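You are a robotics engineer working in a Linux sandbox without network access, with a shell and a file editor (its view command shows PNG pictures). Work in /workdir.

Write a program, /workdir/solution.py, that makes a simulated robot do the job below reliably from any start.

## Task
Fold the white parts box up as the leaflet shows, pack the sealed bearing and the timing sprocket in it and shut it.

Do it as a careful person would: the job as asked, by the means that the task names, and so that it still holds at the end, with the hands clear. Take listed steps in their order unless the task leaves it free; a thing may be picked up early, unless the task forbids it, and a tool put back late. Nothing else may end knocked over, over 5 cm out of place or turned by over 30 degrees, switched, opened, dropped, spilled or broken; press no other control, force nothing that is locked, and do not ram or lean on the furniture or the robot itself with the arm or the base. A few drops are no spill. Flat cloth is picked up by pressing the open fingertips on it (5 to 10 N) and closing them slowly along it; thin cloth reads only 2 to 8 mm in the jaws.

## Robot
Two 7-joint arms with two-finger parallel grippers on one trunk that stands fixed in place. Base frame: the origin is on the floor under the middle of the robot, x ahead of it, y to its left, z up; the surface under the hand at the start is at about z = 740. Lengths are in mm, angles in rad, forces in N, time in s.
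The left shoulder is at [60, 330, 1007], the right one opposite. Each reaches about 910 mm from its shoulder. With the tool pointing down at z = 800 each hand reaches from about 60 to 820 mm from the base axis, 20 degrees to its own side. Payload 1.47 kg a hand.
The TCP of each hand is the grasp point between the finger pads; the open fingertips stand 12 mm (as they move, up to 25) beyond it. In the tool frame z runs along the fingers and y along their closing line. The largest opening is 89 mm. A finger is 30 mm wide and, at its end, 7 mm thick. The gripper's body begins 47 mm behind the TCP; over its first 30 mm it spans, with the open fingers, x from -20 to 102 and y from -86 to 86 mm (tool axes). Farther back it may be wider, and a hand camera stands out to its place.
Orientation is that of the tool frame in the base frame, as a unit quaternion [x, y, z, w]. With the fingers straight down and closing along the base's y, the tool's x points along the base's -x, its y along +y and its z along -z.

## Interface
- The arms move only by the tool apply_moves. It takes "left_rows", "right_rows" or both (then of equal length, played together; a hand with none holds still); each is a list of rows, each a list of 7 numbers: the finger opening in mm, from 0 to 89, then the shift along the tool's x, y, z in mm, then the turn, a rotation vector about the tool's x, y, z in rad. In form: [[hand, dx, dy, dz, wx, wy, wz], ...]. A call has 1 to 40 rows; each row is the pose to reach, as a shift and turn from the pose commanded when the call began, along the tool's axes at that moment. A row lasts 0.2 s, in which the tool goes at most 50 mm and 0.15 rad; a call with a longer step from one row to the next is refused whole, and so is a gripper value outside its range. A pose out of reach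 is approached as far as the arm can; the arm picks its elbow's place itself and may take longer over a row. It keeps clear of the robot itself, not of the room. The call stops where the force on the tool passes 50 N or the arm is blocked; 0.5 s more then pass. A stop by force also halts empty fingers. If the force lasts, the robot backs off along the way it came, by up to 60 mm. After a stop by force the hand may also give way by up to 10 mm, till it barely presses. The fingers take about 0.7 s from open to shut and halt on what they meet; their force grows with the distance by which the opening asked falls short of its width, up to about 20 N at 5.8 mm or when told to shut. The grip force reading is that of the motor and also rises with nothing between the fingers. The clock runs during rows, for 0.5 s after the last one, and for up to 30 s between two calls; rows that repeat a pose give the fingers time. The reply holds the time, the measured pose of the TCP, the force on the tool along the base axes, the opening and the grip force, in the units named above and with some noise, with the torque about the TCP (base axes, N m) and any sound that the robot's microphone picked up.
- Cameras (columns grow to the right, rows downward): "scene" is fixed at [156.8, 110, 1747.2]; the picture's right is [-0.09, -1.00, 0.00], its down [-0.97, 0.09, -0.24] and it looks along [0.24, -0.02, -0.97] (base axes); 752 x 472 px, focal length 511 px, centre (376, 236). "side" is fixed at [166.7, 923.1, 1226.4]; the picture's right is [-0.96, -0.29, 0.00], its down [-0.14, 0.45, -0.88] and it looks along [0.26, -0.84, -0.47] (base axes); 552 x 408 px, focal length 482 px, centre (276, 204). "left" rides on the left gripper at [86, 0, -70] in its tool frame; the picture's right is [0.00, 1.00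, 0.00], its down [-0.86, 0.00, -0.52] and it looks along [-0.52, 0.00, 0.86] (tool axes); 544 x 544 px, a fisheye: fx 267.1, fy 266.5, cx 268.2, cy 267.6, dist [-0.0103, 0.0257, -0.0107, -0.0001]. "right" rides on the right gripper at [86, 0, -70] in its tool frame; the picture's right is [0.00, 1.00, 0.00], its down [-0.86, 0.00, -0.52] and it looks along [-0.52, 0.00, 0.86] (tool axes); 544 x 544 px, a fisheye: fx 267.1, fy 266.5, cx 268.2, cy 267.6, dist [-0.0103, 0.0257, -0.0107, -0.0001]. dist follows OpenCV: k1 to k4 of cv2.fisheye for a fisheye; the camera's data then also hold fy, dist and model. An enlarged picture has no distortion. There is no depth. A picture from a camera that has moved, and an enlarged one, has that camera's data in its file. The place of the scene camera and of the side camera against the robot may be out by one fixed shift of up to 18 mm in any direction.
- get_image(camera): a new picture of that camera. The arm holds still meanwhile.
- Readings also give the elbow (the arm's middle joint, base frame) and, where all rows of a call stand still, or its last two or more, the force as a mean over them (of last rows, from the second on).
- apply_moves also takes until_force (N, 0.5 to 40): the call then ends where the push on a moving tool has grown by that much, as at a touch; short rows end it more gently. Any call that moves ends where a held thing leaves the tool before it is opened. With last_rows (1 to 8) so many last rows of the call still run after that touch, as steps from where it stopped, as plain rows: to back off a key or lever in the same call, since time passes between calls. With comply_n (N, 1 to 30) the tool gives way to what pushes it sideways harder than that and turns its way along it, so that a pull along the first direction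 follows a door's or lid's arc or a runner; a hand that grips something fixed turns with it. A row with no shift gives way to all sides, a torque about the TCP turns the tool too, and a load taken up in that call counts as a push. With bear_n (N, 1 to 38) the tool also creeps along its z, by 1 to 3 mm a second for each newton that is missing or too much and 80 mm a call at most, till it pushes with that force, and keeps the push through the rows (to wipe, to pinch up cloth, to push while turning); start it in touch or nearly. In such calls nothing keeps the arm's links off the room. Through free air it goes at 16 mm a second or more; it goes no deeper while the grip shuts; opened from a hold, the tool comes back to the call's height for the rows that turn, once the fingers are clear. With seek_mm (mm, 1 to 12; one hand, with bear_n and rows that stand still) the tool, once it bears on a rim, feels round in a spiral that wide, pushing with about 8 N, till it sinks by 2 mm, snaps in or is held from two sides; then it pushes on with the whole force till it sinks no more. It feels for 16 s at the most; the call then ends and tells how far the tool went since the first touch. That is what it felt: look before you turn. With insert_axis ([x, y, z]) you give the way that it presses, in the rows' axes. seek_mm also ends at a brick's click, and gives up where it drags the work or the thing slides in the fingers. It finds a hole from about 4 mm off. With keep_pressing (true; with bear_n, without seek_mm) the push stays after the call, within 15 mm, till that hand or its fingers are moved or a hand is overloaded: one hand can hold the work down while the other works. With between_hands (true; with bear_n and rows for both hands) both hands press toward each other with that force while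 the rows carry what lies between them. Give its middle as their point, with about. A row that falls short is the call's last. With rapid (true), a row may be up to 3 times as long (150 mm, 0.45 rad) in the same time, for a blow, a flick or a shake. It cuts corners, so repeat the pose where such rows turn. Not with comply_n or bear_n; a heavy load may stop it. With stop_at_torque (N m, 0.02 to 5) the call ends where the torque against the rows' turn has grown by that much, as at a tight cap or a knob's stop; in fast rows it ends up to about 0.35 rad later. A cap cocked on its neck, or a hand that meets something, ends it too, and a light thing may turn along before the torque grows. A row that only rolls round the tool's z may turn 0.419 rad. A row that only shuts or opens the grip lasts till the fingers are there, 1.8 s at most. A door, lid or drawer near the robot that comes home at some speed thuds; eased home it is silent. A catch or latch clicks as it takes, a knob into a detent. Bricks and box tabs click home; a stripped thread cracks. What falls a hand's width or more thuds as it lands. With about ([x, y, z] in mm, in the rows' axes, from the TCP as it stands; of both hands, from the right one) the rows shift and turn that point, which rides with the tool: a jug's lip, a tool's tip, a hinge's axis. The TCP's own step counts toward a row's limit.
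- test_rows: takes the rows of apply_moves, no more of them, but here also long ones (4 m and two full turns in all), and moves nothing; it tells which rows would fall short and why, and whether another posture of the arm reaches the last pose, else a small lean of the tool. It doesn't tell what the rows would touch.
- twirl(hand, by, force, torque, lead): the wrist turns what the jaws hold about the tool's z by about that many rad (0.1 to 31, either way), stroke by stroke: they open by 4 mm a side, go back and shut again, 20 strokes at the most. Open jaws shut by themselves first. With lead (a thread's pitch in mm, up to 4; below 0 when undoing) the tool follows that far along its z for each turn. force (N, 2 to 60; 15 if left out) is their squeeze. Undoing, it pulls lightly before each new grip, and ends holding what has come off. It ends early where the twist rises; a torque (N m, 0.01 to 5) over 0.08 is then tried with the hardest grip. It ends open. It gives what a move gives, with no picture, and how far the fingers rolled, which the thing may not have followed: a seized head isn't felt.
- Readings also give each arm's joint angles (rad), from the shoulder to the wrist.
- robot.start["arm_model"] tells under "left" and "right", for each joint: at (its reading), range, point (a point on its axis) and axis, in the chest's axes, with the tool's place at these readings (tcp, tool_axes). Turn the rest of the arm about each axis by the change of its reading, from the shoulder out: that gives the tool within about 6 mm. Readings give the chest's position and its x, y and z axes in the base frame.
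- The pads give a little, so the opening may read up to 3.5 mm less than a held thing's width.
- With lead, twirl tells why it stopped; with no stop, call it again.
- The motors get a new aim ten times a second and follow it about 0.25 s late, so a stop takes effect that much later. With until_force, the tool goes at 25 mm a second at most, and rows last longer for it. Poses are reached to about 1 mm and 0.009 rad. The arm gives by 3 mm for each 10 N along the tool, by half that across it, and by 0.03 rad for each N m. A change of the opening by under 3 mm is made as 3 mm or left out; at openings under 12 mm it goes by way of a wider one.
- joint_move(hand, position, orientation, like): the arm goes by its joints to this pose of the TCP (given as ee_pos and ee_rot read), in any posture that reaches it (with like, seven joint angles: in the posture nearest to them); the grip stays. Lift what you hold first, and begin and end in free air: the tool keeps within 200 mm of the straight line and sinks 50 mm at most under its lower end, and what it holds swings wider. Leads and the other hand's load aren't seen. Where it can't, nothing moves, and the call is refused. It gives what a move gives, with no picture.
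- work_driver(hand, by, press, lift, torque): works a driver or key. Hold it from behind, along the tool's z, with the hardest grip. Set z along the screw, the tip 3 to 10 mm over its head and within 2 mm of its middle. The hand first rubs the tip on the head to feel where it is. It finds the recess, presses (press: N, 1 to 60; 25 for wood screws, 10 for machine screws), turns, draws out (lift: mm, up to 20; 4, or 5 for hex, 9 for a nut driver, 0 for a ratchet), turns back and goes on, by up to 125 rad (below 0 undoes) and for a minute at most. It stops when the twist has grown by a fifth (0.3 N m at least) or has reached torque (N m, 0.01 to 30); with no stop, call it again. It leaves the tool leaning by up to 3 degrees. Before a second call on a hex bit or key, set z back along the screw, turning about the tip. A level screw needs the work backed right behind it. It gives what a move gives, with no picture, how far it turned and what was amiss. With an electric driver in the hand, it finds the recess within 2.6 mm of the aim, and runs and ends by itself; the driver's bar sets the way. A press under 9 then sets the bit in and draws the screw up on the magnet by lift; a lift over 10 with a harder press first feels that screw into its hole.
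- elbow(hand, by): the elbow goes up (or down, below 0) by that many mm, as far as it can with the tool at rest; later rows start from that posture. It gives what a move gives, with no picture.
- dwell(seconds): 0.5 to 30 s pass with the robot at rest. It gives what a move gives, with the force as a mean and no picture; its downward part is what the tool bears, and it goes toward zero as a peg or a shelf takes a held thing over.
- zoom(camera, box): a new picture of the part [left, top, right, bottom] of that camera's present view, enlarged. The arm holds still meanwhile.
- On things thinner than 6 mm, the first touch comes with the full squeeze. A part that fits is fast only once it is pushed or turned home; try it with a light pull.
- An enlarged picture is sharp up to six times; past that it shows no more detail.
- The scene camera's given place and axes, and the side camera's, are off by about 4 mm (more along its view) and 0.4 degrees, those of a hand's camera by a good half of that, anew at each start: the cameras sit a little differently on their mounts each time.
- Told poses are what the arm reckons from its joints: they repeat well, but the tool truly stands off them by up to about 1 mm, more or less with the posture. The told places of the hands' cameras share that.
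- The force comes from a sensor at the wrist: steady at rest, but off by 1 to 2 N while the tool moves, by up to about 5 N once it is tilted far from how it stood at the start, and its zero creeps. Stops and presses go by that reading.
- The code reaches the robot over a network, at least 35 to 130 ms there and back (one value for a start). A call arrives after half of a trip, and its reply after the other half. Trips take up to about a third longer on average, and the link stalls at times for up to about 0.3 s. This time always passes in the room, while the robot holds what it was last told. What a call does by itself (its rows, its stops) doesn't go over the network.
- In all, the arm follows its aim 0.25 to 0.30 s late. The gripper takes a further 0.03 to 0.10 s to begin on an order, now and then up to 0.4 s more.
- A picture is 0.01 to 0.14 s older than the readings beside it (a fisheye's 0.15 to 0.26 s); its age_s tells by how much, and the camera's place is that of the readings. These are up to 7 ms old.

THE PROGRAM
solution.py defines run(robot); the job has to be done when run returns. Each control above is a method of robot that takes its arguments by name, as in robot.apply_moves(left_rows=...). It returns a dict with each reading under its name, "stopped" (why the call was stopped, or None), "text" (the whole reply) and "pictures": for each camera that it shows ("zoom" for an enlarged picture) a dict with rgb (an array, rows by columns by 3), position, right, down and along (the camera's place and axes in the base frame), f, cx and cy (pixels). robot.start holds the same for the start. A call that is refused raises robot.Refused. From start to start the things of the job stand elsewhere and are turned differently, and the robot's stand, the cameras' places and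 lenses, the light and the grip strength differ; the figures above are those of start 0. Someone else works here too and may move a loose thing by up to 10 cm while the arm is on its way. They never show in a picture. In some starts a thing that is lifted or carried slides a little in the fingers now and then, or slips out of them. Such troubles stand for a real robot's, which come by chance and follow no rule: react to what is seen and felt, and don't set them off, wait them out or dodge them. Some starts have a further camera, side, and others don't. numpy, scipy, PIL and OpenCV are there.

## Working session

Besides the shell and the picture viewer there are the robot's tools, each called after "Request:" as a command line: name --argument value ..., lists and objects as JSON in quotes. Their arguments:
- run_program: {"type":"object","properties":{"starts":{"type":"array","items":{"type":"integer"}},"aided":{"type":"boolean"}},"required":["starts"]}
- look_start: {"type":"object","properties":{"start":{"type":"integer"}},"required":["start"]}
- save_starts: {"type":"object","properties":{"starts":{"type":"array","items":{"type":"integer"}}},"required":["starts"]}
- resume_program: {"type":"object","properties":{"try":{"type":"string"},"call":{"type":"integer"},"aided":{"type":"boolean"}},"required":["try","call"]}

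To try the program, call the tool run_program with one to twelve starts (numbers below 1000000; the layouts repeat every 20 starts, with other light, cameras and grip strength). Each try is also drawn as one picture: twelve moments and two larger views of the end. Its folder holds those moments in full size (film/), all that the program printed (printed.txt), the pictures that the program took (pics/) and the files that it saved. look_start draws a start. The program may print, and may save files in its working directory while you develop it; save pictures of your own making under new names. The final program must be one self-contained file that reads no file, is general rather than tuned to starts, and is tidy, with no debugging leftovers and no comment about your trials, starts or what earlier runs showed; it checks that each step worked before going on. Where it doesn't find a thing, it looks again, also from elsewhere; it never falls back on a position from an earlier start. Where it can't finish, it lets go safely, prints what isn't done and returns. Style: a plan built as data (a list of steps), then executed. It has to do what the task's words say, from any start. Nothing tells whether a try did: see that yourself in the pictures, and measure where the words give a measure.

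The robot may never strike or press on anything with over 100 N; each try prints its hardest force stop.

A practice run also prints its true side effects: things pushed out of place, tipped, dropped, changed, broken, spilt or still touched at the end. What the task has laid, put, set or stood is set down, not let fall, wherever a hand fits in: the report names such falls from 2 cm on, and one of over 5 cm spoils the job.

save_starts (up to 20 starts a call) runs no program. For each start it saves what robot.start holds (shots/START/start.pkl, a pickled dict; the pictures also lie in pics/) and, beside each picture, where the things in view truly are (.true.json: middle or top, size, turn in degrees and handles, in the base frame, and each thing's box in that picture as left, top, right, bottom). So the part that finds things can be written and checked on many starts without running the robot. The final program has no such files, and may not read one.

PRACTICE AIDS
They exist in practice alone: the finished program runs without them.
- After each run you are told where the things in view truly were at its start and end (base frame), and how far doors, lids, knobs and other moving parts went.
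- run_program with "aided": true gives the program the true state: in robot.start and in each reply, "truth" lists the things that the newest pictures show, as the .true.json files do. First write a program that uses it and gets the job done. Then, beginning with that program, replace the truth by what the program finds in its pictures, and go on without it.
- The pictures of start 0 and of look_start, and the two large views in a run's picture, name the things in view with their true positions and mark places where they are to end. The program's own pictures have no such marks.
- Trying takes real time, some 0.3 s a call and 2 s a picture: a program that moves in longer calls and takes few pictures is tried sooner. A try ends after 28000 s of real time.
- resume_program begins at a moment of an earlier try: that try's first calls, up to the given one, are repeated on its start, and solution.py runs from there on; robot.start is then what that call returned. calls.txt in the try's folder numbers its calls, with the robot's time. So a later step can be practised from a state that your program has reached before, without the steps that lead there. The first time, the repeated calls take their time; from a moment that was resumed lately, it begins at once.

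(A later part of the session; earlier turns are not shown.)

```bash
cd /workdir/dev; cat -n job.py | sed -n 1,290p
```

```text
     1	
     2	
     3	# ---------------------------------------------------------------- what is known of the scene
     4	
     5	SIGN = {"left": 1, "right": -1}
     6	RIGHT_SHOULDER = vec(60, -330)
     7	PARK_Y = {"left": 320.0, "right": -130.0}
     8	PARK_HEIGHT = 246.0
     9	
    10	
    11	class Job:
    12	    """The robot, and what it has seen of the box, the parts and the bench."""
    13	
    14	    def __init__(self, robot):
    15	        self.rig = Rig(robot)
    16	        self.cameras = {hand: Camera() for hand in HANDS}
    17	        self.box = self.bench = self.spot = None
    18	        self.parts, self.packed = {}, set()
    19	        self.attempt, self.trouble, self.tabs_home = 0, None, False
    20	
    21	    def views(self, hands=HANDS):
    22	        return [View(self.rig.picture(hand), self.cameras[hand]) for hand in hands]
    23	
    24	    def overview(self, x=420.0):
    25	        """Pictures of the whole bench from high up, with the hands turned both ways."""
    26	        views = []
    27	        for yaw in (0, 180):
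    28	            poses = {hand: vec(x, 200 * SIGN[hand], TABLE_Z + 280, yaw * SIGN[hand], 0, 0, 0) for hand in HANDS}
    29	            self.stand(poses)
    30	            views += self.views()
    31	        return views
    32	
    33	    def stand(self, poses):
    34	        """Go to upright poses high up, turn there, and come to rest with the elbows up."""
    35	        rig = self.rig
    36	        rig.move({hand: [np.r_[pose[:3], rig.aim[hand][3], 0, 0, pose[6]]] for hand, pose in poses.items()})
    37	        rig.move({hand: [pose] for hand, pose in poses.items()}, rest=2)
    38	        for hand, pose in poses.items():
    39	            if abs(rig.reading[hand + "_joint angles"][2]) > 0.5:
    40	                rig.straighten(hand, pose)
    41	                rig.go(hand, pose, rest=1)
    42	
    43	    def parking(self, hand, yaw, gap=0.0):
    44	        """A place from which the hand's camera looks down on its end of the box."""
    45	        x, y = max(self.spot.origin[0], 430) - 86, PARK_Y[hand] + np.clip(self.box.origin[1], -100, 0)
    46	        return vec(x, y, TABLE_Z + PARK_HEIGHT, SIGN[hand] * max(SIGN[hand] * yaw, 12), 0, 0, gap)
    47	
    48	    def park(self, yaw=180):
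    49	        self.rig.rise(HANDS, 120)
    50	        self.stand({hand: self.parking(hand, yaw * SIGN[hand]) for hand in HANDS})
    51	
    52	    def look(self, before, after):
    53	        """Clear the view and measure the box and the parts again."""
    54	        self.park()
    55	        views = self.views()
    56	        box = track(views, self.box, before, after)
    57	        if box is None:
    58	            views += self.overview()
    59	            box = track(views, self.box, before, after)
    60	            self.park()
    61	        if box is None:
    62	            raise Failed("the box cannot be made out")
    63	        self.box = box
    64	        for name, known in self.parts.items():
    65	            if (seen := find_part(views, name, box.origin[:2], (66, 66), self.bench)) is not None:
    66	                self.parts[name] = seen
    67	                self.packed.add(name)
    68	            elif (seen := find_part(views, name, known, (130, 130), self.bench)) is not None:
    69	                self.parts[name] = seen
    70	                self.packed.discard(name)
    71	
    72	    def reach(self, goals):
    73	        """From the parking places to the goals, one hand after the other, if the box still lies as seen."""
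    74	        rig = self.rig
    75	        self.stand({hand: self.parking(hand, goal[3], goal[6]) for hand, goal in goals.items()})
    76	        for hand, goal in goals.items():
    77	            rig.go(hand, changed(goal, z=max(goal[2], TABLE_Z + 110)), rest=2)
    78	        self.confirm(goals)
    79	        rig.move({hand: [goal] for hand, goal in goals.items()}, speed=150.0, rest=2)
    80	        for hand in goals:
    81	            rig.tare(hand)
    82	
    83	    def confirm(self, hands):
    84	        if agreement(self.views(hands), self.box) < (0.3 if self.attempt else 0.52):
    85	            raise Failed("the box has been moved")
    86	
    87	    def let_go(self):
    88	        """Open what pinches the card and draw each hand back along its fingers, the holding hand last."""
    89	        rig = self.rig
    90	        for hand in sorted(HANDS, key=lambda hand: rig.force(hand)[2]):
    91	            pose = rig.pose(hand)
    92	            if pose[2] < TABLE_Z + 120:
    93	                with suppress(Failed, rig.robot.Refused):
    94	                    rig.go(hand, pose, speed=40.0)
    95	                    if 1.5 < rig.width(hand) < 44:
    96	                        rig.grip(hand, 62)
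    97	                    rig.go(hand, shifted(rig.aim[hand], -70 * orientation(pose)[:, 2]), speed=80.0)
    98	
    99	
   100	# ---------------------------------------------------------------- getting ready
   101	
   102	def survey(job):
   103	    """Find the blank, the parts and a free place to work in."""
   104	    if not job.attempt:
   105	        for hand in HANDS:
   106	            job.rig.straighten(hand, vec(420, 200 * SIGN[hand], TABLE_Z + 280, 0, 0, 0, 0))
   107	    views = job.overview(420.0 + 40 * job.attempt * (-1) ** job.attempt)
   108	    box = search(views, Box(480, 60, 0), 240, 60)
   109	    box = refine(views, box, (12, 8, 6, 4, 2.5, 2, 2), calibrate=True)
   110	    if agreement(views, box) < 0.6:
   111	        raise Failed("the blank cannot be made out")
   112	    job.box, job.bench = box, Bench(views, box)
   113	    job.spot = free_spot(job.bench)
   114	    locate_parts(job, views, PARTS)
   115	
   116	
   117	def locate_parts(job, views, names):
   118	    for name in names:
   119	        middle = find_part(views, name, (500, -50), (340, 500), job.bench)
   120	        if middle is None:
   121	            raise Failed(f"the {name} cannot be found")
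   122	        job.parts[name] = middle
   123	
   124	
   125	def free_spot(bench):
   126	    """Where the blank lies square to the robot, on the bench, clear of the leaflet and in easy reach."""
   127	    def cost(spot):
   128	        outline = spot.edges()[0]
   129	        crowded = max(0, 50 - bench.read(bench.room, outline).min())
   130	        overhang = max(0, 20 - bench.read(bench.inside, outline).min())
   131	        return 100 * crowded + 10 * overhang + abs(spot.origin[0] - 450)
   132	    return min((Box(x, 0, 0) for x in range(350, 511, 5)), key=cost)
   133	
   134	
   135	def between(box, goal, share):
   136	    return Box(*(box.numbers() + (goal.numbers() - box.numbers()) * share)[:3])
   137	
   138	
   139	def leeway(job, points):
   140	    """How far a part's middle at these points is from the blank's way to its spot and the fingers' places there."""
   141	    swept = [between(job.box, job.spot, share).distance(points) for share in np.linspace(0, 1, 9)]
   142	    fingers = [np.linalg.norm((points - job.spot.point(place))[..., :2], axis=-1) - 20
   143	               for place in ((0, -222, 0), (-160, 0, 0), (160, 0, 0))]
   144	    return np.min(swept + fingers, 0)
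   145	
   146	
   147	def out_of_the_way(job, name):
   148	    return leeway(job, np.r_[job.parts[name], TABLE_Z]) > 42
   149	
   150	
   151	def move_aside(job, name):
   152	    """Set the part down at the nearest place where it hinders nothing."""
   153	    bench, grid = job.bench, job.bench.grid
   154	    free = (leeway(job, grid) > 65) & (job.spot.local(grid)[..., 1] < -130)
   155	    free &= (bench.read(bench.inside, grid) > 50) & (bench.read(bench.room, grid) > 90)
   156	    free &= abs(np.linalg.norm(grid[..., :2] - RIGHT_SHOULDER, axis=-1) - 430) < 190
   157	    for other in job.parts.keys() - {name}:
   158	        free &= np.linalg.norm(grid[..., :2] - job.parts[other], axis=-1) > 100
   159	    if not free.any():
   160	        raise Failed(f"there is no room for the {name}")
   161	    goal = grid[free][np.linalg.norm(grid[free][:, :2] - job.parts[name], axis=1).argmin()]
   162	    held = pick_up(job, name)
   163	    set_down(job, name, [np.r_[goal[:2], held[2:]]], 0.0)
   164	
   165	
   166	def lies_near(job, spot):
   167	    return np.linalg.norm(job.box.origin - spot.origin) < 18 and abs(job.box.yaw - spot.yaw) < 6
   168	
   169	
   170	def slide_box(job, goal):
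   171	    """Press on the card with both hands and draw the box along the bench."""
   172	    rig, box = job.rig, job.box
   173	    front = -117 if abs(box.folds["front wall"]) < 8 else -10
   174	    holds = {"right": ((0, front, CARD), -180, (0, -10)), "left": ((0, 225, CARD), 180, (0, 10))}
   175	
   176	    def spots(box):
   177	        return {hand: box.pose(*hold) for hand, hold in holds.items()}
   178	    job.reach({hand: hover(spot) for hand, spot in spots(box).items()})
   179	    press_down(rig, spots(box), 8.0)
   180	    stages = [spots(between(box, goal, share)) for share in np.linspace(0, 1, 21)]
   181	    rig.move({hand: [rig.aim[hand] + stage[hand] - stages[0][hand] for stage in stages] for hand in HANDS},
   182	             speed=50.0, rest=2)
   183	    lag = {hand: (stages[-1][hand] - rig.pose(hand))[:3] * (1, 1, 0) for hand in HANDS}
   184	    rig.move({hand: [shifted(rig.aim[hand], lag[hand])] for hand in HANDS}, speed=30.0, rest=2)
   185	    job.box = goal.folded(box.folds)
   186	
   187	
   188	def calibrate(job):
   189	    """See the blank with both hands turned both ways, which shows how the cameras sit on them."""
   190	    views = []
   191	    for yaw, shift in ((0, 130), (180, 0)):
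   192	        job.stand({hand: shifted(job.parking(hand, yaw * SIGN[hand]), vec(shift, 0, 0)) for hand in HANDS})
   193	        views += job.views()
   194	    job.box = refine(views, job.box, (6, 4, 2.5, 2, 2), calibrate=True)
   195	
   196	
   197	# ---------------------------------------------------------------- folding
   198	
   199	def fold_side(job, where):
   200	    rig, box, side = job.rig, job.box, SIDES[where]
   201	    crease = Crease(rig, box, "right", 0, (86.5 * side, 0), (side, 0), 52.0)
   202	    hold = box.pose((0, 35, CARD), 270, (0, 28))
   203	    job.reach({"right": crease.ready(), "left": hover(hold)})
   204	    press_down(rig, {"left": hold})
   205	    if box.folds[f"{where} side"] < 15:
   206	        crease.prise(11.0)
   207	    crease.fold_over(151, 8, aside=(0, -25, 0))
   208	
   209	
   210	def fold_ear(job, where, end):
   211	    """One hand pinches the side wall upright, the other sweeps the ear round."""
   212	    rig, box, side, way = job.rig, job.box, SIDES[where], {"front": -1, "back": 1}[end]
   213	    holder, sweeper = ("left", "right") if end == "front" else ("right", "left")
   214	
   215	    def arc(degrees):
   216	        cos, sin = np.cos(np.radians(degrees)), np.sin(np.radians(degrees))
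   217	        ear, behind = vec(-side * sin, way * cos, 0), vec(side * cos, way * sin, 0)
   218	        return box.pose(vec(86.5 * side, 88.3 * way, 22) + 38 * ear + behind * (1.5 + abs(behind) @ [FINGER, 10, 0]), 0)
   219	    first = min(-10, box.folds[f"{where} {end} ear"]) - 16
   220	    job.reach({sweeper: changed(arc(first), z=TABLE_Z + 85),
   221	               holder: box.pose((86.5 * side, -42 * way, 28), -270 * way, (0, -20 * way), gap=56)})
   222	    rig.grip(holder, 0)
   223	    rig.go(sweeper, arc(first), speed=70.0)
   224	    rig.go(sweeper, *map(arc, np.linspace(first + 6, 172, 32)), speed=60.0, rest=2)
   225	    rig.go(sweeper, *map(arc, np.linspace(166, 65, 9)), changed(arc(65), z=TABLE_Z + 85), speed=100.0)
   226	    rig.grip(holder, 56)
   227	
   228	
   229	def hold_floor(job, goal):
   230	    """The left hand holds the box down by its floor; the right one stands ready at `goal`."""
   231	    hold = job.box.pose((0, 38, CARD), 270, (0, 17))
   232	    job.reach({"right": goal, "left": hover(hold)})
   233	    press_down(job.rig, {"left": hold})
   234	
   235	
   236	def raise_front(job):
   237	    """Stand the front wall up and crease the inner wall in over the ears."""
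   238	    rig, box = job.rig, job.box
   239	    crease = Crease(rig, box, "right", -270, (0, -91.5), (0, -1), 107.8)
   240	    hold_floor(job, crease.ready())
   241	    if box.folds["front wall"] < 12:
   242	        crease.prise(6.0, upto=42, sag=3.0)
   243	    else:
   244	        rig.go("right", crease.pose(100, 25), crease.pose(75, 55), speed=60.0)
   245	    over = (60, 72), (40, 80), (15, 88), (0, 92), (-15, 90), (-30, 84), (-40, 72), (-42, 65), (-43, 57), (-72, 56)
   246	    rig.go("right", *(crease.pose(*point) for point in over), speed=40.0, rest=2)
   247	    PEEK(job, 'over')
   248	    rig.go("right", *(box.pose(on_inner_wall(90, roll, 40) + (0, FINGER, -3), -270) for roll in (105, 120, 135)),
   249	           speed=30.0, rest=2)
   250	    PEEK(job, 'hook')
   251	    rig.go("right", *(crease.pose(*point) for point in ((-72, 50), (-60, 70), (-30, 100), (0, 110))), speed=50.0)
   252	
   253	
   254	def roll_front(job):
   255	    """With one finger on either side, turn the inner wall down and squeeze it against the front wall."""
   256	    rig, box = job.rig, job.box
   257	
   258	    def rolled(wall, roll):
   259	        tip, lean = on_inner_wall(wall, roll, 36), min(40, (180 - roll) / 2)
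   260	        gap = min(62, (tip[1] + 93.5) / np.cos(np.radians(lean))) if roll > 95 else 62
   261	        return box.pose(tip - backward(lean) * gap / 2 + backward(lean - 90) * finger_rise(gap), -180, (0, -lean), gap)
   262	
   263	    def astride(z, lean, gap, span):
   264	        return box.pose((0, -93 + span / 2, z), -180, (0, -lean), gap)
   265	
   266	    def follow(*poses):
   267	        for pose in poses:
   268	            for _ in range(3):
   269	                with suppress(Slipped):     # the springy wall gives way between the jaws
   270	                    rig.go("right", pose, speed=30.0, rest=3)
   271	                    break
   272	            PEEK(job, 'roll')
   273	    hold_floor(job, rolled(35, 40))
   274	    follow(*(rolled(*folds) for folds in ((48, 50), (60, 60), (75, 75), (87, 92), (90, 115), (90, 135), (90, 150))))
   275	    follow(astride(18, 3, 30, 30))
   276	    for _ in range(5):
   277	        gap = rig.width("right")
   278	        follow(astride(6, 0, gap + 2, gap), astride(6, 9, 0, gap - 8))
   279	        if rig.width("right") < 18:
   280	            break
   281	        follow(astride(12, 9, 0, gap - 8))
   282	    follow(*(astride(*pose) for pose in ((5, 0, 0, 11), (5, 0, 14, 12), (15, 0, 14, 12), (15, 0, 0, 11), (4, 0, 0, 11))))
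   283	    rig.go("right", rig.pose("right"), speed=30.0)
   284	    rig.grip("right", 40)
   285	    rig.go("right", changed(rig.aim["right"], z=TABLE_Z + 105), speed=80.0)
   286	    press_tabs(job)
   287	
   288	
   289	def press_tabs(job):
   290	    rig, top = job.rig, job.box.pose((0, -88, 56), -270)
```

```bash
cd /workdir/dev; cat -n job.py | sed -n 290,570p
```

```text
   290	    rig, top = job.rig, job.box.pose((0, -88, 56), -270)
   291	    rig.go("right", changed(top, z=TABLE_Z + 105), hover(top), rest=2)
   292	    rig.tare("right")
   293	    PEEK(job, 'above')
   294	    for force in (8, 16, 25, 34):
   295	        rig.bear({"right": (changed(top, z=min(top[2], rig.pose("right")[2])), UP * force)})
   296	        PEEK(job, 'pressed')
   297	    job.tabs_home = rig.clicks >= 2 or (rig.force("right")[2] > 18 and 52 < rig.pose("right")[2] - TABLE_Z < 57)
   298	    rig.rise(["right"], 110)
   299	
   300	
   301	def fold_wing(job, where):
   302	    rig, box, side = job.rig, job.box, SIDES[where]
   303	    crease = Crease(rig, box, "left", 0, (82 * side, 236), (side, 0), 44.3)
   304	    hold = box.pose((-48 * side, 220, CARD), -270, (0, -24))
   305	    job.reach({"left": crease.ready(), "right": hover(hold)})
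   306	    press_down(rig, {"right": hold})
   307	    if box.folds[f"{where} wing"] < 15:
   308	        crease.prise(11.0)
   309	    crease.fold_over(173, 2, aside=(0, 20, 0))
   310	
   311	
   312	def fold_flap(job):
   313	    """The flap is left short of square: its spring is what keeps the lid shut."""
   314	    rig, box = job.rig, job.box
   315	    crease = Crease(rig, box, "left", 270, (0, 316), (0, 1), 43.5)
   316	    hold = box.pose((0, 200, CARD), -270, (0, -10))
   317	    job.reach({"left": crease.ready(), "right": hover(hold)})
   318	    press_down(rig, {"right": hold})
   319	    if box.folds["flap"] < 15:
   320	        crease.prise(11.0)
   321	    crease.fold_over(112, 0)
   322	
   323	
   324	def raise_back(job):
   325	    """Lift the lid by its flap, get under it, and stand it and the back wall up."""
   326	    rig, box = job.rig, job.box
   327	
   328	    def go(speed, *points):
   329	        rig.go("left", *(from_behind(box, point) for point in points), speed=speed)
   330	    hold = box.pose((0, -36, CARD), -270, (0, -18))
   331	    job.reach({"right": hover(hold), "left": from_behind(box, vec(0, 356, 10))})
   332	    press_down(rig, {"right": hold}, 24.0)
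   333	    if box.folds["back wall"] + box.folds["lid"] < 15:
   334	        go(40.0, on_back(180, 0, 2.8))
   335	        go(80.0, *(on_back(180, 0, lid) for lid in range(5, 61, 5)))
   336	        go(120.0, *(on_back(180, 0, lid) for lid in range(55, 9, -5)))
   337	    go(110.0, on_back(158, 0, 8), *(on_back(158, 0, lid) for lid in range(10, 86, 5)))
   338	    go(80.0, on_back(60, 0, 85), on_back(10, 0, 80))
   339	    go(30.0, *(on_back(9, wall, 80 - 0.4 * wall) for wall in range(5, 56, 5)))
   340	    PEEK(job, 'pass 1')
   341	    go(50.0, *(on_back(9, wall, 80 - 0.4 * wall) for wall in (40, 25)), on_back(51, 15) + (0, 16, -3))
   342	    PEEK(job, 'rest 1')
   343	    go(30.0, on_back(46, 14), *(on_back(44, wall) for wall in range(20, 91, 10)))
   344	    rig.wait(8)
   345	    PEEK(job, 'pass 2')
   346	    go(60.0, *(on_back(44, wall) for wall in (75, 60, 45, 30)), vec(0, 190, 25), vec(0, 290, 40))
   347	
   348	
   349	# ---------------------------------------------------------------- packing and shutting
   350	
   351	def grasp_frame(job, name):
   352	    """The part's place, turned so that the open fingers keep clear of the other part and of the box."""
   353	    middle = job.parts[name]
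   354	
   355	    def clearance(yaw):
   356	        fingers = Frame(*middle, yaw).point([(x, y, 0) for x in (-FINGER, 0, FINGER) for y in (-45, 45)])
   357	        others = [np.linalg.norm(fingers[:, :2] - job.parts[other], axis=1).min() - 25 for other in job.parts.keys() - {name}]
   358	        return min(30, *others, np.abs(job.box.local(fingers)[:, :2]).max(1).min() - 108)
   359	    bearing = np.degrees(np.arctan2(*(middle - RIGHT_SHOULDER)[::-1]))
   360	    return Frame(*middle, max(min(0, bearing - 20) - np.arange(0, 180, 15), key=clearance))
   361	
   362	
   363	def pick_up(job, name):
   364	    """Look at the part from close by, take it from above and lift it a little."""
   365	    rig = job.rig
   366	    if job.attempt:
   367	        locate_parts(job, job.overview(), PARTS.keys() - job.packed)
   368	    job.stand({hand: job.parking(hand, 0 if hand == "right" else 180) for hand in HANDS})
   369	    rig.go("right", grasp_frame(job, name).pose((40, 0, 110), 0))
   370	    for _ in range(3):
   371	        rig.go("right", grasp_frame(job, name).pose((40, 0, 62), 0), rest=2)
   372	        known, seen = job.parts[name], find_part(job.views(["right"]), name, job.parts[name], (110, 110))
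   373	        LOG('seen', name, known, seen, SCORES[name])
   374	        if seen is None:
   375	            raise Failed(f"the {name} is not where it was")
   376	        job.parts[name] = seen
   377	        if np.linalg.norm(seen - known) < 15:
   378	            break
   379	    frame = grasp_frame(job, name)
   380	    rig.go("right", frame.pose((0, 0, 62), 0, gap=76), rest=2)
   381	    rig.go("right", frame.pose((0, 0, 3), 0, gap=76), speed=60.0, rest=2)
   382	    rig.grip("right", 40, rest=4)
   383	    if not is_holding(rig):
   384	        rig.grip("right", 76)
   385	        raise Failed(f"the jaws did not get the {name}")
   386	    return frame.pose((0, 0, 28), 0, gap=40)
   387	
   388	
   389	def is_holding(rig):
   390	    return 44 < rig.width("right") < 56
   391	
   392	
   393	def set_down(job, name, way, level):
   394	    """Carry the part along the way and lower it till the surface at `level` takes it."""
   395	    rig = job.rig
   396	    rig.go("right", changed(rig.aim["right"], z=TABLE_Z + 28), speed=60.0)
   397	    rig.go("right", *way, speed=120.0, rest=2)
   398	    if not is_holding(rig):
   399	        raise Failed(f"the {name} slipped out of the jaws")
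   400	    rig.tare("right")
   401	    for z in (18, 14, 10, 7, 4.5, 2):
   402	        rig.go("right", changed(way[-1], z=TABLE_Z + level + z), speed=60.0 if z == 18 else 20.0, rest=2)
   403	        if rig.force("right")[2] > 2.5:
   404	            break
   405	    LOG('set', z, rig.force('right'), rig.width('right'))
   406	    rig.grip("right", 64, rest=3)
   407	    job.parts[name] = way[-1][:2]
   408	
   409	
   410	def pack(job, name):
   411	    box = job.box
   412	    others = [job.parts[other] for other in job.packed]
   413	    slot = max((vec(x, 0, 0) for x in (-35, 35, -46, 46)),
   414	               key=lambda slot: min([66, *(np.linalg.norm(box.point(slot)[:2] - other) for other in others)]))
   415	    held = pick_up(job, name)
   416	    outside = (held - np.r_[box.origin, held[3:]])[:2]
   417	    near = np.r_[box.origin[:2] + outside * min(1, 185 / np.linalg.norm(outside)), held[2:]]
   418	    above = box.pose(slot + UP * 72, -180 * (held[3] < -90), gap=held[6])
   419	    set_down(job, name, [near, changed(near, z=above[2]), above], CARD)
   420	
   421	
   422	def tuck_flap(job):
   423	    """The left hand brings the lid over and backs the box; the right one steers the flap in."""
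   424	    rig, box = job.rig, job.box
   425	    wall, lid = box.folds["back wall"], box.folds["lid"]
   426	
   427	    def at_flap(lid, flap, reach=20):
   428	        return from_front(box, on_back(reach, 88, lid, flap))
   429	    stop = from_front(box, vec(0, -94, 42), 58)
   430	    job.reach({"right": shifted(stop, box.axes @ (0, -12, 0)), "left": from_behind(box, vec(0, 280, 40))})
   431	    rig.move({"right": [stop], "left": [from_behind(box, on_back(25, wall - 10, lid - 10))]}, speed=80.0)
   432	    rig.go("left", *(from_behind(box, on_back(25, *folds)) for folds in np.linspace((wall, lid), (75, 55), 4)),
   433	           from_behind(box, on_back(25, 87, 58), 45), from_behind(box, on_back(60, 87, 66), 30), speed=40.0, rest=2)
   434	    PEEK(job, 'over')
   435	    clear = box.axes @ (0, -40, 0)
   436	    rig.go("right", shifted(stop, clear), shifted(at_flap(58, 55), clear), at_flap(58, 55), speed=80.0)
   437	    rig.go("right", at_flap(70, 62), speed=30.0, rest=2)
   438	    PEEK(job, 'flap')
   439	    rig.go("left", from_behind(box, on_back(60, 87, 40), 30), from_behind(box, vec(0, 112, 85)),
   440	           from_behind(box, vec(0, 108, 40)), speed=80.0)
   441	    rig.go("left", from_behind(box, on_back(40, 88)), speed=30.0, rest=2)
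   442	    rig.go("right", at_flap(71, 80), at_flap(72, 104), speed=30.0, rest=2)
   443	    PEEK(job, 'aimed')
   444	    rig.go("right", at_flap(79, 102), changed(at_flap(79, 102), z=TABLE_Z + 60), speed=30.0, rest=2)
   445	    PEEK(job, 'in')
   446	    rig.go("right", shifted(rig.aim["right"], box.axes @ (0, -15, 0)), speed=50.0)
   447	
   448	
   449	def shut_lid(job):
   450	    rig, box = job.rig, job.box
   451	
   452	    def above(y, z):
   453	        return box.pose((0, y, z), -180, (0, -30))
   454	    if box.folds["back wall"] + box.folds["lid"] < 160:
   455	        tuck_flap(job)
   456	    else:
   457	        job.reach({"right": above(-100, 100), "left": from_behind(box, vec(0, 125, 40))})
   458	        rig.go("left", from_behind(box, on_back(40, 88)), speed=30.0)
   459	    rig.go("right", above(-100, 100), above(-62, 100), speed=100.0)
   460	    rig.go("right", above(-66, 54), speed=40.0, rest=2)
   461	    rig.wait(8)
   462	    PEEK(job, 'pressed')
   463	    rig.go("right", above(-66, 90), speed=30.0)
   464	    rig.go("left", shifted(rig.aim["left"], box.axes @ (0, 30, 0)), speed=30.0)
   465	
   466	
   467	# ---------------------------------------------------------------- the plan
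   468	
   469	@dataclass
   470	class Step:
   471	    what: str
   472	    act: Callable
   473	    args: tuple = ()
   474	    done: Callable = None                       # the check; without one, the action checks itself
   475	    folds: dict = field(default_factory=dict)   # how the panels should stand afterwards
   476	    needs: tuple = ()                           # earlier steps that must still hold
   477	
   478	
   479	def total(job, *names):
   480	    return sum(job.box.folds[name] for name in names)
   481	
   482	
   483	def panel_step(name, act, args, rest, least, needs, also=()):
   484	    return Step(f"fold the {name}", act, args, lambda job: total(job, name) >= least, {name: rest, **dict(also)}, needs)
   485	
   486	
   487	def slide_step(what, y, needs=()):
   488	    def goal(job):
   489	        return Box(job.spot.origin[0], y, 0)
   490	    return Step(what, lambda job: slide_box(job, goal(job)), done=lambda job: lies_near(job, goal(job)), needs=needs)
   491	
   492	
   493	CLEAR = tuple(Step(f"move the {name} out of the way", move_aside, (name,), partial(out_of_the_way, name=name))
   494	              for name in PARTS)
   495	AT_SPOT = (*CLEAR, slide_step("slide the blank to a free place", 0.0, CLEAR))
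   496	LID_AT_HAND = (slide_step("slide the lid within easy reach", -100.0),)
   497	PACKED = tuple(Step(f"pack the {name}", pack, (name,), lambda job, name=name: name in job.packed) for name in PARTS)
   498	
   499	PLAN = [
   500	    Step("find the blank and the parts", survey),
   501	    *AT_SPOT,
   502	    Step("calibrate the cameras", calibrate),
   503	    *(panel_step(f"{where} side", fold_side, (where,), 85, 76, AT_SPOT,
   504	                 {f"{where} front ear": -11, f"{where} back ear": -11}) for where in SIDES),
   505	    *(panel_step(f"{where} {end} ear", fold_ear, (where, end), 90, 72, AT_SPOT)
   506	      for end in ("front", "back") for where in SIDES),
   507	    Step("raise the front wall", raise_front, (),
   508	         lambda job: total(job, "front wall") > 35 and total(job, "front wall", "wall top", "inner wall") > 90,
   509	         {"front wall": 51, "wall top": 48, "inner wall": 18}, AT_SPOT),
   510	    Step("roll the inner wall down till its tabs click", roll_front, (),
   511	         lambda job: job.tabs_home and total(job, "front wall") > 78 and total(job, "wall top", "inner wall") > 150,
   512	         {"front wall": 89.5, "wall top": 88, "inner wall": 91, "near side": 89, "far side": 89}, AT_SPOT),
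   513	    *LID_AT_HAND,
   514	    *(panel_step(f"{where} wing", fold_wing, (where,), 98, 89, LID_AT_HAND) for where in SIDES),
   515	    panel_step("flap", fold_flap, (), 58, 45, LID_AT_HAND),
   516	    Step("raise the back wall and the lid", raise_back, (),
   517	         lambda job: total(job, "back wall") > 30 and total(job, "back wall", "lid") > 65, {"back wall": 45, "lid": 40}),
   518	    *PACKED,
   519	    Step("shut the lid", shut_lid, (), lambda job: total(job, "back wall") > 81 and total(job, "back wall", "lid") > 176,
   520	         {"back wall": 88, "lid": 93, "flap": 86}, PACKED),
   521	]
   522	ATTEMPTS = 4
   523	
   524	
   525	def tried(job, action, *args):
   526	    """Whether the action ran to its end; if it did not, the hands let go."""
   527	    try:
   528	        action(*args)
   529	    except (Failed, job.rig.robot.Refused) as trouble:
   530	        LOG('TROUBLE', trouble)
   531	        job.trouble = trouble
   532	        job.let_go()
   533	        return False
   534	    return True
   535	
   536	
   537	def carry_out(job, step):
   538	    """Act, look, and act again till the step's check holds."""
   539	    before = job.box.folds if job.box else {}
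   540	    for attempt in range(ATTEMPTS + 1):
   541	        if step.done and step.done(job):
   542	            return
   543	        if attempt == ATTEMPTS:
   544	            raise Failed(job.trouble)
   545	        for need in step.needs:
   546	            carry_out(job, need)
   547	        job.attempt, job.trouble = attempt, "its check does not hold"
   548	        if tried(job, step.act, job, *step.args) and not step.done:
   549	            return
   550	        if job.spot and not any(tried(job, job.look, before, step.folds) for _ in range(2)):
   551	            raise Failed(job.trouble)
   552	
   553	
   554	def run(robot):
   555	    job = Job(robot)
   556	    for index, step in enumerate(PLAN):
   557	        try:
   558	            LOG('STEP', step.what)
   559	            carry_out(job, step)
   560	        except Failed as trouble:
   561	            print(f"Could not {step.what}: {trouble}.")
   562	            print("Not done:", "; ".join(left.what for left in PLAN[index:]))
   563	            return
   564	    print("The box is folded, packed and shut.")
```

```bash
cd /workdir/runs; for s in 2 6 9 10 11 12 13 14; do echo "#### $s"; grep -E "TROUBLE|VISION ERR|LOST|FAIL|END|MSG" 054_start$s/log.txt | cut -c1-170 | sort | uniq -c | sort -rn | head -20; done
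```

```text
#### 2
      1 END t= 965.1
      1   MSG stopped in row 5 (right hand): the held thing left the tool; the commanded pose is now the measured one
      1   MSG heard: click, click
      1   FAIL right [  0.1 -74.5  24.1] [ 501.6  -75.7  764.1 -179.6   -0.   -23.    38.2] [0.9 1.  2.3] [ 0.6  0.4 -0.2  2.2  0.8  0.6 -0.3]
      1    VISION ERR [-1.5  0.4 -0.3] {'F': -5, 'T': -8, 'I': -7}
      1    VISION ERR [-1.5  0.3  0. ] {'T': -8, 'I': -7}
      1    VISION ERR [-1.3  0.5  0. ] {'T': -8, 'I': -7}
      1    VISION ERR [-1.3  0.3 -0.1] {'T': -8, 'I': -7}
      1    VISION ERR [-1.3  0.2 -0.1] {'T': -8, 'I': -7}
      1    VISION ERR [-1.2  0.1 -0.2] {'T': -9, 'I': 11}
      1    VISION ERR [-1.2  0.1 -0.1] {'T': -8, 'I': -7}
      1    VISION ERR [-1.   0.9 -0.1] {'S-': 5, 'T': -8, 'I': -7}
      1    VISION ERR [-1.   0.5 -0. ] {'F': -4, 'T': -8, 'I': -7}
      1    VISION ERR [-0.7  0.3 -0.1] {'T': -8, 'I': -7}
#### 6
      2    VISION ERR [-0.5 -1.2 -0.1] {'T': -7, 'I': -8}
      1 TROUBLE move the bearing out of the way : the jaws did not get the bearing
      1 END t= 1067.2
      1   MSG stopped in row 5 (right hand): the held thing left the tool; the commanded pose is now the measured one
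      1   MSG heard: click, click
      1   FAIL right [ -0.4 -74.2  24.1] [ 442.4  -68.8  764.1 -179.8    0.2  -22.6   38.2] [ 0.4 -0.1  1.6] [ 0.9  0.3 -0.4  2.4  1.   0.5 -0.3]
      1    VISION ERR [-0.9 -1.4 -0.2] {'T': -7, 'I': -8}
      1    VISION ERR [-0.9 -1.1  0.3] {'T': -7, 'I': -8}
      1    VISION ERR [-0.9 -1.  -0.1] {'T': -7, 'I': -8}
      1    VISION ERR [-0.6 -1.2 -0.1] {'T': -7, 'I': -8}
      1    VISION ERR [-0.6 -1.2  0. ] {'T': -9, 'I': 12}
      1    VISION ERR [-0.6 -0.9  0.1] {'T': -7, 'I': -8}
      1    VISION ERR [-0.5 -1.1  0.1] {'S-': 5, 'T': -7, 'I': -8}
      1    VISION ERR [-0.4 -1.   0.1] {'T': -7, 'I': -8}
#### 9
      1 TROUBLE move the bearing out of the way : the jaws did not get the bearing
      1 END t= 1018.2
      1   MSG stopped in row 5 (right hand): the held thing left the tool; the commanded pose is now the measured one
      1   MSG heard: click, click
      1   FAIL right [  0.  -73.6  24.3] [ 451.9  -59.6  764.3 -175.4    1.6  -22.9   38.2] [0.3 1.2 1.7] [ 0.9  0.3 -0.4  2.3  1.   0.6 -0.4]
      1    VISION ERR [ 0.6 -0.5 -0.1] {'S-': 5}
      1    VISION ERR [ 0.3 -1.5 -0. ] {'T': -11, 'I': 13}
#### 10
      2    VISION ERR [-1.4 -1.6  0.1] {'L': 4}
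      1 END t= 1026.2
      1   MSG stopped in row 5 (right hand): the held thing left the tool; the commanded pose is now the measured one
      1   MSG heard: click, click
      1   FAIL right [ -0.3 -74.1  24.1] [ 476.7  -71.   764.1 -177.     1.3  -22.8   38.2] [0.1 0.8 1.9] [ 0.7  0.3 -0.2  2.3  0.9  0.6 -0.3]
      1    VISION ERR [-1.8 -1.4 -0. ] {'T': -8, 'I': 11}
      1    VISION ERR [-1.7 -1.5  0.1] {'L': 5}
      1    VISION ERR [-1.3 -1.3  0.3] {'S-': 5}
#### 11
      1 END t= 1034.5
      1   MSG stopped in row 4 (right hand): the held thing left the tool; the commanded pose is now the measured one
      1   MSG heard: click, click
      1   FAIL right [ -0.5 -74.   23.1] [ 468.3  -68.2  763.1 -179.5    0.2  -22.8   38.2] [-0.9  1.7  2.3] [ 0.9  0.3 -0.4  2.3  1.   0.6 -0.3]
      1    VISION ERR [-0.5 -0.7  0.1] {'S-': 5, 'S+': 5}
      1    VISION ERR [-0.4 -1.8  0.1] {'I': 4}
#### 12
      1 END t= 1006.6
      1   MSG heard: click, click
      1    VISION ERR [-0.4 -0.3  0. ] {'T': -12, 'I': 13}
      1    VISION ERR [-0.1  0.9  0.1] {'S-': 5}
      1    VISION ERR [ 0.  -0.5 -0.1] {'T': -11, 'I': 13}
#### 13
      3 TROUBLE pack the sprocket : the sprocket cannot be found
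      1 TROUBLE pack the sprocket : a move was cut short (out of reach)
      1 END t= 1002.9
      1   MSG stopped in row 5 (right hand): the held thing left the tool; the commanded pose is now the measured one
      1   MSG stopped in row 4 (right hand): the held thing left the tool; the commanded pose is now the measured one
      1   MSG right hand out of reach, approached as far as the arm can: row 10 (row 10: the arm is stretched; short by 11.0 mm and 0.0 rad)
      1   MSG right hand out of reach, approached as far as the arm can: row 1 (row 1: the arm is stretched; short by 5.0 mm and 0.0 rad)
      1   MSG heard: click, click
      1   FAIL right [251.2 -96.5 114.9] [ 760.1 -190.5  854.9   -7.9   -0.    -0.     0. ] [ 0.2 -0.1  1.6] [ 0.2  1.2 -0.2  0.4  0.2  1.6 -2.8]
      1   FAIL right [249.5 -96.9 122.6] [ 758.4 -190.9  862.6   -7.9   -0.    -0.     0. ] [-0.1 -0.3  1.7] [ 0.2  1.2 -0.1  0.5  0.1  1.5 -2.8]
      1   FAIL right [  0.3 -78.5  19.9] [ 508.5  -68.5  759.9 -183.4   -0.7  -15.    29.2] [0.  1.8 2.2] [ 0.8  0.4 -0.3  2.1  0.7  0.6 -0. ]
      1   FAIL right [  0.2 -74.1  25.4] [ 508.6  -64.1  765.4 -183.3   -1.2  -22.9   38.2] [-0.4  1.   1.4] [ 0.7  0.4 -0.2  2.2  0.9  0.6 -0.2]
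      1    VISION ERR [-0.5 -3.  -0. ] {}
      1    VISION ERR [-0.4 -2.7 -0.2] {'T': -5}
      1    VISION ERR [-0.3 -2.7 -0.2] {'T': -5}
      1    VISION ERR [-0.2 -2.9 -0.2] {'T': -5}
      1    VISION ERR [-0.2 -2.8 -0.2] {'T': -5}
      1    VISION ERR [-0.2 -2.7 -0.2] {'T': -5}
      1    VISION ERR [-0.2 -2.6 -0.3] {}
      1    VISION ERR [-0.2 -2.6  0. ] {}
#### 14
      1 TROUBLE move the bearing out of the way : the jaws did not get the bearing
      1 END t= 993.9
      1   MSG stopped in row 4 (right hand): the held thing left the tool; the commanded pose is now the measured one
      1   MSG heard: click, click
      1   FAIL right [  0.6 -73.5  25.5] [ 358.2  -59.7  765.5 -178.9    0.4  -23.3   38.2] [1.  0.9 3. ] [ 1.4  0.1 -0.8  2.6  1.1  0.4 -0.4]
      1    VISION ERR [ 0.9 -1.  -0.2] {'T': -10, 'I': 13}
```

```bash
cd /workdir/dev; for s in 14 6 9; do echo "### $s"; ./lg 054_start$s 'find the blank' 'calibrate' 220; done; echo; ./lg 054_start13 'pack the bearing' 'END' 220
```

```text
### 14
== find the blank and the parts t=0 call=0
 got [386.8 68.1 7.9] true [386.1 69.2 8. ] spot 355.0 {'bearing': array([291., -230.]), 'sprocket': array([500., -284.])} [-0.8 0.4 -0.2 0.2 -0.3 0. ] [-2.1 1.1 4.9 -0. -0.1 -0.1]
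== move the bearing out of the way t=12 call=11
 seen bearing [291. -230.] [290.4 -230. ] (np.float64(1.8740184307098389), np.float64(0.03868480399250984))
TROUBLE move the bearing out of the way : the jaws did not get the bearing
 true [386. 69.3 8. ] b[-179.3 -361.8 9. ] s[62.9 -362.7 10. ] tilt 0
 seen [386.7 67.8 8. ] agree 0.97
 parts b[-178. -361.2] s[64.3 -365.2] []
== move the sprocket out of the way t=40 call=30
== slide the blank to a free place t=40 call=30
 confirm 0.97 moved 1.7
 bear [-2.1 -1.1 2.8] [-1.7 0.3 4.3]
 bear [-1.2 -2.1 2.8] [-2.2 -1.3 2.6]
 bear [-1.6 -0.6 1.2] [-1.3 -0.1 2.3]
 true [360.2 7. 0.7] b[-104.9 -319.8 9. ] s[135.5 -289.6 10. ] tilt 0
 seen [360.9 5.4 0.7] agree 0.96
 parts b[-104.4 -318.7] s[135.5 -292.1] []
== calibrate the cameras t=68 call=51
### 6
== find the blank and the parts t=0 call=0
 got [497.1 157.1 5. ] true [498. 158.8 5.1] spot 450.0 {'bearing': array([504., -144.]), 'sprocket': array([592.5, -75.5])} [2.1 1.3 3.2 -0. 0.2 -0.1] [2.9 -1.2 2.1 -0.2 0. -0.1]
== move the bearing out of the way t=11 call=11
 seen bearing [504. -144.] [505.4 -144. ] (np.float64(1.8225066661834717), np.float64(0.03724779561161994))
TROUBLE move the bearing out of the way : the jaws did not get the bearing
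 true [498. 158.9 5.1] b[-83.3 -358.9 9. ] s[73.8 -240.5 10. ] tilt 0
 seen [497. 157.7 5. ] agree 0.97
 parts b[-83. -359.3] s[67.1 -237.7] []
 seen bearing [446. -207.] [447.4 -207. ] (np.float64(1.8107039928436277), np.float64(0.04454478248953819))
 set 2 [-0.4 0.2 2.7] 51.1
 true [498. 158.9 5.1] b[-155.9 -418.7 9. ] s[73.8 -240.5 10. ] tilt 0
 seen [497.1 157.7 5. ] agree 0.97
 parts b[-154.1 -418.2] s[75. -240.7] []
== move the sprocket out of the way t=88 call=67
 seen sprocket [592.6 -75.6] [594.7 -74.8] (np.float64(0.7932549118995667), np.float64(0.01959368772804737))
 set 2 [0.7 -0.5 2.6] 49.1
 true [498. 158.9 5.1] b[-155.9 -418.7 9. ] s[120.3 -326.9 10. ] tilt 0
 seen [497.2 157.7 5. ] agree 0.98
 parts b[-154.3 -418.2] s[123.1 -325.6] []
== slide the blank to a free place t=122 call=92
 confirm 0.98 moved 1.5
 bear [-2.1 -1.6 0.9] [-2.2 -0.4 3.8]
 bear [-1.3 -1.3 1.7] [-2.9 0.9 2.3]
 bear [-0.6 -0.4 -0.1] [-1.6 -0.4 2.2]
 true [462.1 18. 0. ] b[-82.1 -290. 9. ] s[184.9 -174. 10. ] tilt 0
 seen [461.1 16.7 0.1] S+=1 Eb-=-1 agree 0.99
 parts b[-82.1 -288.7] s[186.4 -173.1] []
 confirm 0.99 moved 1.6
 bear [-2.2 -2. 3.2] [-1.2 1.1 0.9]
 bear [-2.5 -0.8 1.6] [-0.5 -0.1 2.1]
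 bear [-0.9 0.3 0.5] [-2.3 0.5 1.5]
 true [451.6 2.5 0. ] S+?1 b[-71.6 -274.5 9. ] s[195.4 -158.5 10. ] tilt 0
 seen [450.4 0.9 -0.2] Eb-=-1 agree 0.99
 parts b[-69.9 -273.6] s[198.1 -156.1] []
== calibrate the cameras t=176 call=132
### 9
== find the blank and the parts t=0 call=0
 got [423.1 106. 28.3] true [422.6 107. 28.1] spot 450.0 {'bearing': array([372.7, -219.8]), 'sprocket': array([551., -271.])} [1.4 3.3 3.2 0.1 -0.3 -0.1] [-0.9 0.1 0.9 -0. -0. -0.2]
== move the bearing out of the way t=12 call=11
 seen bearing [372.7 -219.8] [372.9 -219.5] (np.float64(1.8167675733566284), np.float64(0.04142867401242256))
TROUBLE move the bearing out of the way : the jaws did not get the bearing
 true [422.6 106.9 28.1] b[-245.5 -350.6 9. ] s[-64.5 -391.7 10. ] tilt 0
 seen [423.3 105.9 28.4] agree 0.97
 parts b[-245.9 -349.6] s[-66.2 -393.6] []
== move the sprocket out of the way t=44 call=32
== slide the blank to a free place t=44 call=32
 confirm 0.99 moved 1.3
 bear [-2.3 -1.1 1.8] [-2. 0.1 3.8]
 bear [-1. -1.4 0.3] [-2.1 -0.2 3.9]
 bear [-0.4 -0.9 0.9] [-2. -0.1 3.9]
 true [451.1 10.5 4. ] b[-102.8 -322.1 9. ] s[79.2 -285.7 10. ] tilt 0
 seen [451.6 9. 3.9] S+=1 agree 1.00
 parts b[-100.8 -321.2] s[80.1 -286.5] []
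== calibrate the cameras t=71 call=51

== pack the bearing t=897 call=470
 seen bearing [584. -270.] [584. -270.] (np.float64(1.637818455696106), np.float64(0.03684816136956215))
 set 2 [0.3 -0.5 3.3] 51.6
 true [509.2 -90.4 0. ] F=89 T=90 I=90 B?41 L=39 W-=98 W+=98 P=59 b[-37.2 -1.6 12. ] s[220.8 -90.6 10. ] tilt 0
 seen [509.2 -93.2 -0.2] F=89 T=85 I=87 B=41 L=42 W-=97 W+=98 P=58 agree 0.95
 VISION ERR [-0.1 -2.8 -0.2] {'T': -5}
 parts b[-36.9 -0.9] s[222.2 -90.1] ['bearing']
== pack the sprocket t=938 call=495
 MSG right hand out of reach, approached as far as the arm can: row 10 (row 10: the arm is stretched; short by 11.0 mm and 0.0 rad)
 FAIL right [251.2 -96.5 114.9] [760.1 -190.5 854.9 -7.9 -0. -0. 0. ] [0.2 -0.1 1.6] [0.2 1.2 -0.2 0.4 0.2 1.6 -2.8]
TROUBLE pack the sprocket : a move was cut short (out of reach)
 MSG right hand out of reach, approached as far as the arm can: row 1 (row 1: the arm is stretched; short by 5.0 mm and 0.0 rad)
 FAIL right [249.5 -96.9 122.6] [758.4 -190.9 862.6 -7.9 -0. -0. 0. ] [-0.1 -0.3 1.7] [0.2 1.2 -0.1 0.5 0.1 1.5 -2.8]
 true [509.2 -90.4 0. ] F=89 T=90 I=90 B?41 L=39 W-=98 W+=98 P=59 b[-37.2 -1.6 12. ] s[220.8 -90.6 10. ] tilt 0
 seen [509. -93.2 -0.2] F=89 T=85 I=87 B=41 L=42 W-=97 W+=98 P=58 agree 0.95
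 VISION ERR [-0.2 -2.8 -0.2] {'T': -5}
 parts b[-36.7 -0.4] s[222.4 -90. ] ['bearing']
TROUBLE pack the sprocket : the sprocket cannot be found
 true [509.2 -90.4 0. ] F=89 T=90 I=90 B?41 L=39 W-=98 W+=98 P=59 b[-37.2 -1.6 12. ] s[220.8 -90.6 10. ] tilt 0
 seen [509.1 -93.1 -0.2] F=89 T=85 I=87 B=41 L=42 W-=97 W+=98 P=59 agree 0.95
 VISION ERR [-0.2 -2.7 -0.2] {'T': -5}
 parts b[-37. -0.5] s[222.4 -90. ] ['bearing']
TROUBLE pack the sprocket : the sprocket cannot be found
 true [509.2 -90.4 0. ] F=89 T=90 I=90 B?41 L=39 W-=98 W+=98 P=59 b[-37.2 -1.6 12. ] s[220.8 -90.6 10. ] tilt 0
 seen [509. -93. -0.2] F=89 T=85 I=87 B=41 L=42 W-=97 W+=98 P=59 agree 0.95
 VISION ERR [-0.3 -2.7 -0.2] {'T': -5}
 parts b[-36.6 -0.7] s[222.4 -90.2] ['bearing']
TROUBLE pack the sprocket : the sprocket cannot be found
 true [509.2 -90.4 0. ] F=89 T=90 I=90 B?41 L=39 W-=98 W+=98 P=59 b[-37.2 -1.6 12. ] s[220.8 -90.6 10. ] tilt 0
 seen [509.2 -93. -0.1] F=89 T=85 I=87 B=41 L=42 W-=97 W+=98 P=59 agree 0.94
 VISION ERR [-0. -2.6 -0.1] {'T': -5}
 parts b[-36.9 -0.8] s[222.1 -90.4] ['bearing']
END t= 1002.9
```

```bash
cd /workdir/dev; for s in 2 10 11 12 13; do echo "### $s"; ./lg 054_start$s 'find the blank' 'calibrate' 150 | grep -v bear\ ; done; grep -h confirm ../runs/054_start*/log.txt | awk '{print $2}' | sort -n | head -12 | tr '\n' ' '
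```

```text
### 2
== find the blank and the parts t=0 call=0
 got [521. -57.6 9.2] true [522.1 -57.8 9.1] spot 510.0 {'bearing': array([654. , -304.6]), 'sprocket': array([664.9, -230.8])} [1.3 -1.5 -0.1 -0.1 0.
== move the bearing out of the way t=12 call=11
== move the sprocket out of the way t=12 call=11
 seen sprocket [664.9 -230.8] [666.4 -233.3] (np.float64(0.7508029937744141), np.float64(0.022302504628896713))
 set 2 [0.3 -0.1 2.7] 50.0
 true [522.1 -57.8 9.1] b[92.8 -266.3 9. ] s[-9.3 -271.2 10. ] tilt 0
 seen [520.9 -57.9 9.2] agree 0.97
 parts b[87.6 -266.1] s[-8.8 -271.4] []
== slide the blank to a free place t=48 call=35
 confirm 0.93 moved 1.1
 true [513.4 -4.6 1.1] b[136.8 -304.1 9. ] s[36.4 -323.2 10. ] tilt 0
 seen [512. -4.8 1. ] agree 0.97
 parts b[137.1 -302.4] s[37.2 -323.9] []
== calibrate the cameras t=74 call=54
### 10
== find the blank and the parts t=0 call=0
 got [576.4 -23.7 20.8] true [577.7 -22.5 21.1] spot 475.0 {'bearing': array([471.8, -252.2]), 'sprocket': array([667. , -267.7])} [0.6 1.9 0.7 0.1 0.
== move the bearing out of the way t=16 call=11
 seen bearing [471.8 -252.2] [473.8 -252.2] (np.float64(1.7634507417678833), np.float64(0.030819559469819072))
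 set 2 [0.4 -0.5 2.2] 50.4
 true [577.7 -22.5 21.1] b[-218.7 -217.3 9. ] s[-2.7 -263.2 10. ] tilt 0
 seen [576.2 -23.5 20.8] agree 0.98
 parts b[-217.8 -218.7] s[-1.8 -260.5] []
== move the sprocket out of the way t=54 call=36
== slide the blank to a free place t=54 call=36
 confirm 0.93 moved 1.7
 true [503. -3.9 6.3] b[-83.4 -292.8 9. ] s[137.1 -281.7 10. ] tilt 0
 seen [501.5 -4.5 6.3] Eb-=-1 F=1 agree 0.97
 parts b[-83.9 -293.4] s[135.6 -279.8] []
 confirm 0.94 moved 1.6
 true [486.6 -0.4 2.9] b[-49.9 -301.5 9. ] s[169.6 -277.5 10. ] tilt 0
 seen [485. -1.1 2.9] S+=1 Eb-=-1 Eb+=-1 F=1 agree 0.97
 parts b[-50.3 -302.1] s[168.1 -275.6] []
== calibrate the cameras t=109 call=74
### 11
== find the blank and the parts t=0 call=0
 got [492.3 221.5 8.9] true [493.8 222.8 8.7] spot 475.0 {'bearing': array([435.8, -96.2]), 'sprocket': array([531. , -137.7])} [0.1 2. -1.3 0. -0.2 0
== move the bearing out of the way t=11 call=11
 seen bearing [435.8 -96.2] [435.8 -95.7] (np.float64(1.8043141365051272), np.float64(0.031466566026210785))
 set 2 [-0.5 -0.5 4.7] 52.0
 true [493.7 222.9 8.7] b[-165. -471.3 9. ] s[-17.7 -361.4 10. ] tilt 0
 seen [492.6 221.3 8.9] agree 1.00
 parts b[-164.8 -469.4] s[-18. -360.8] []
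== move the sprocket out of the way t=50 call=38
 seen sprocket [530.7 -137.9] [532.1 -136.9] (np.float64(0.7821590900421143), np.float64(1.295260283628615e-16))
 set 2 [-0.5 0. 3.8] 50.4
 true [493.7 222.9 8.7] b[-165. -471.3 9. ] s[66.3 -454.2 10. ] tilt 0
 seen [492.5 221.2 8.9] agree 0.99
 parts b[-164.4 -469.1] s[66. -452.9] []
== slide the blank to a free place t=86 call=63
 confirm 0.95 moved 2.1
 true [486.4 23.5 0. ] b[-84.4 -291.5 9. ] s[141.6 -239.5 10. ] tilt 0
 seen [485.9 21.9 0.4] agree 1.00
 parts b[-85. -289.1] s[140.5 -238.8] []
 confirm 0.98 moved 1.8
 true [476.4 3. 0. ] b[-74.4 -271. 9. ] s[151.6 -219. 10. ] tilt 0
 seen [475.9 1.5 -0.2] Ef+=-1 Eb+=-1 agree 1.00
 parts b[-72.3 -269.4] s[152.7 -217. ] []
== calibrate the cameras t=145 call=104
### 12
== find the blank and the parts t=0 call=0
 got [513.1 124.2 -18.4] true [513.6 124.6 -18.1] spot 510.0 {'bearing': array([633.8, -197.8]), 'sprocket': array([470.6, -218.4])} [-2. -1.7 1.3 -0.
== move the bearing out of the way t=10 call=11
== move the sprocket out of the way t=10 call=11
 seen sprocket [470.6 -218.4] [472.3 -216.7] (np.float64(0.7971562147140503), np.float64(0.0071897441521286964))
 set 2 [0.4 -0.3 2.8] 50.5
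 true [513.6 124.8 -18.1] b[215.2 -268.3 9. ] s[46.7 -396.9 10. ] tilt 0
 seen [513.2 123.9 -18.3] agree 0.96
 parts b[215.8 -267.1] s[49.4 -396.6] []
== slide the blank to a free place t=47 call=38
 confirm 0.98 moved 0.8
 true [511.1 14.2 -2.9] b[134.4 -204.6 9. ] s[-61.8 -284.6 10. ] tilt 0
 seen [510.6 13.2 -2.7] agree 1.00
 parts b[133.2 -204.1] s[-62.1 -284.4] []
== calibrate the cameras t=73 call=57
### 13
== find the blank and the parts t=0 call=0
 got [534.9 58.4 -20.6] true [535. 61.4 -20.5] spot 510.0 {'bearing': array([541.8, -218.2]), 'sprocket': array([731.1, -184. ])} [0. 2.2 2.1 -0.3 -0.
== move the bearing out of the way t=11 call=11
 seen bearing [541.8 -218.2] [542. -218.] (np.float64(1.7100738286972046), np.float64(0.03955661505460739))
 set 2 [-0.3 0.4 4.1] 50.4
 true [535. 61.4 -20.5] b[161.1 -290.3 9. ] s[267.6 -158.6 10. ] tilt 0
 seen [534.5 58.4 -20.6] agree 0.93
 VISION ERR [-0.5 -3. -0. ] {}
 parts b[162. -291.] s[269.2 -157.9] []
== move the sprocket out of the way t=53 call=38
== slide the blank to a free place t=53 call=38
 confirm 0.93 moved 3.0
 true [514.6 9.7 -4. ] b[88.6 -271.2 9. ] s[228.2 -175.2 10. ] tilt 0
 seen [514.7 6.8 -4. ] Eb-=-1 agree 0.97
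 VISION ERR [0.1 -2.9 -0. ] {}
 parts b[88.7 -272.3] s[229.3 -175.1] []
== calibrate the cameras t=79 call=56
0.60 0.63 0.63 0.64 0.65 0.65 0.67 0.73 0.73 0.76 0.77 0.78 
```

```bash
cd /workdir/runs; ls 054_start13 054_start13/pics | head -40; cat 054_start13/printed.txt | tail; ls ../shots | head -30
```

```text
054_start13:
calls.txt
film
film.png
last.pkl
log.txt
looks.pkl
pics
printed.txt
solution.py
state.pkl

054_start13/pics:
000_left.json
000_left.png
000_right.json
000_right.png
000_scene.json
000_scene.png
000_side.json
000_side.png
006_left.json
006_left.png
007_right.json
007_right.png
012_left.json
012_left.png
013_right.json
013_right.png
021_right.json
021_right.png
046_left.json
046_left.png
047_right.json
047_right.png
053_right.json
053_right.png
054_left.json
054_left.png
068_left.json
TROUBLE pack the sprocket : a move was cut short (out of reach)
TROUBLE pack the sprocket : the sprocket cannot be found
TROUBLE pack the sprocket : the sprocket cannot be found
TROUBLE pack the sprocket : the sprocket cannot be found
Could not pack the sprocket: the sprocket cannot be found.
Not done: pack the sprocket; shut the lid
0
1
10
11
12
13
14
15
16
17
18
19
2
3
4
5
6
7
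8
9
```

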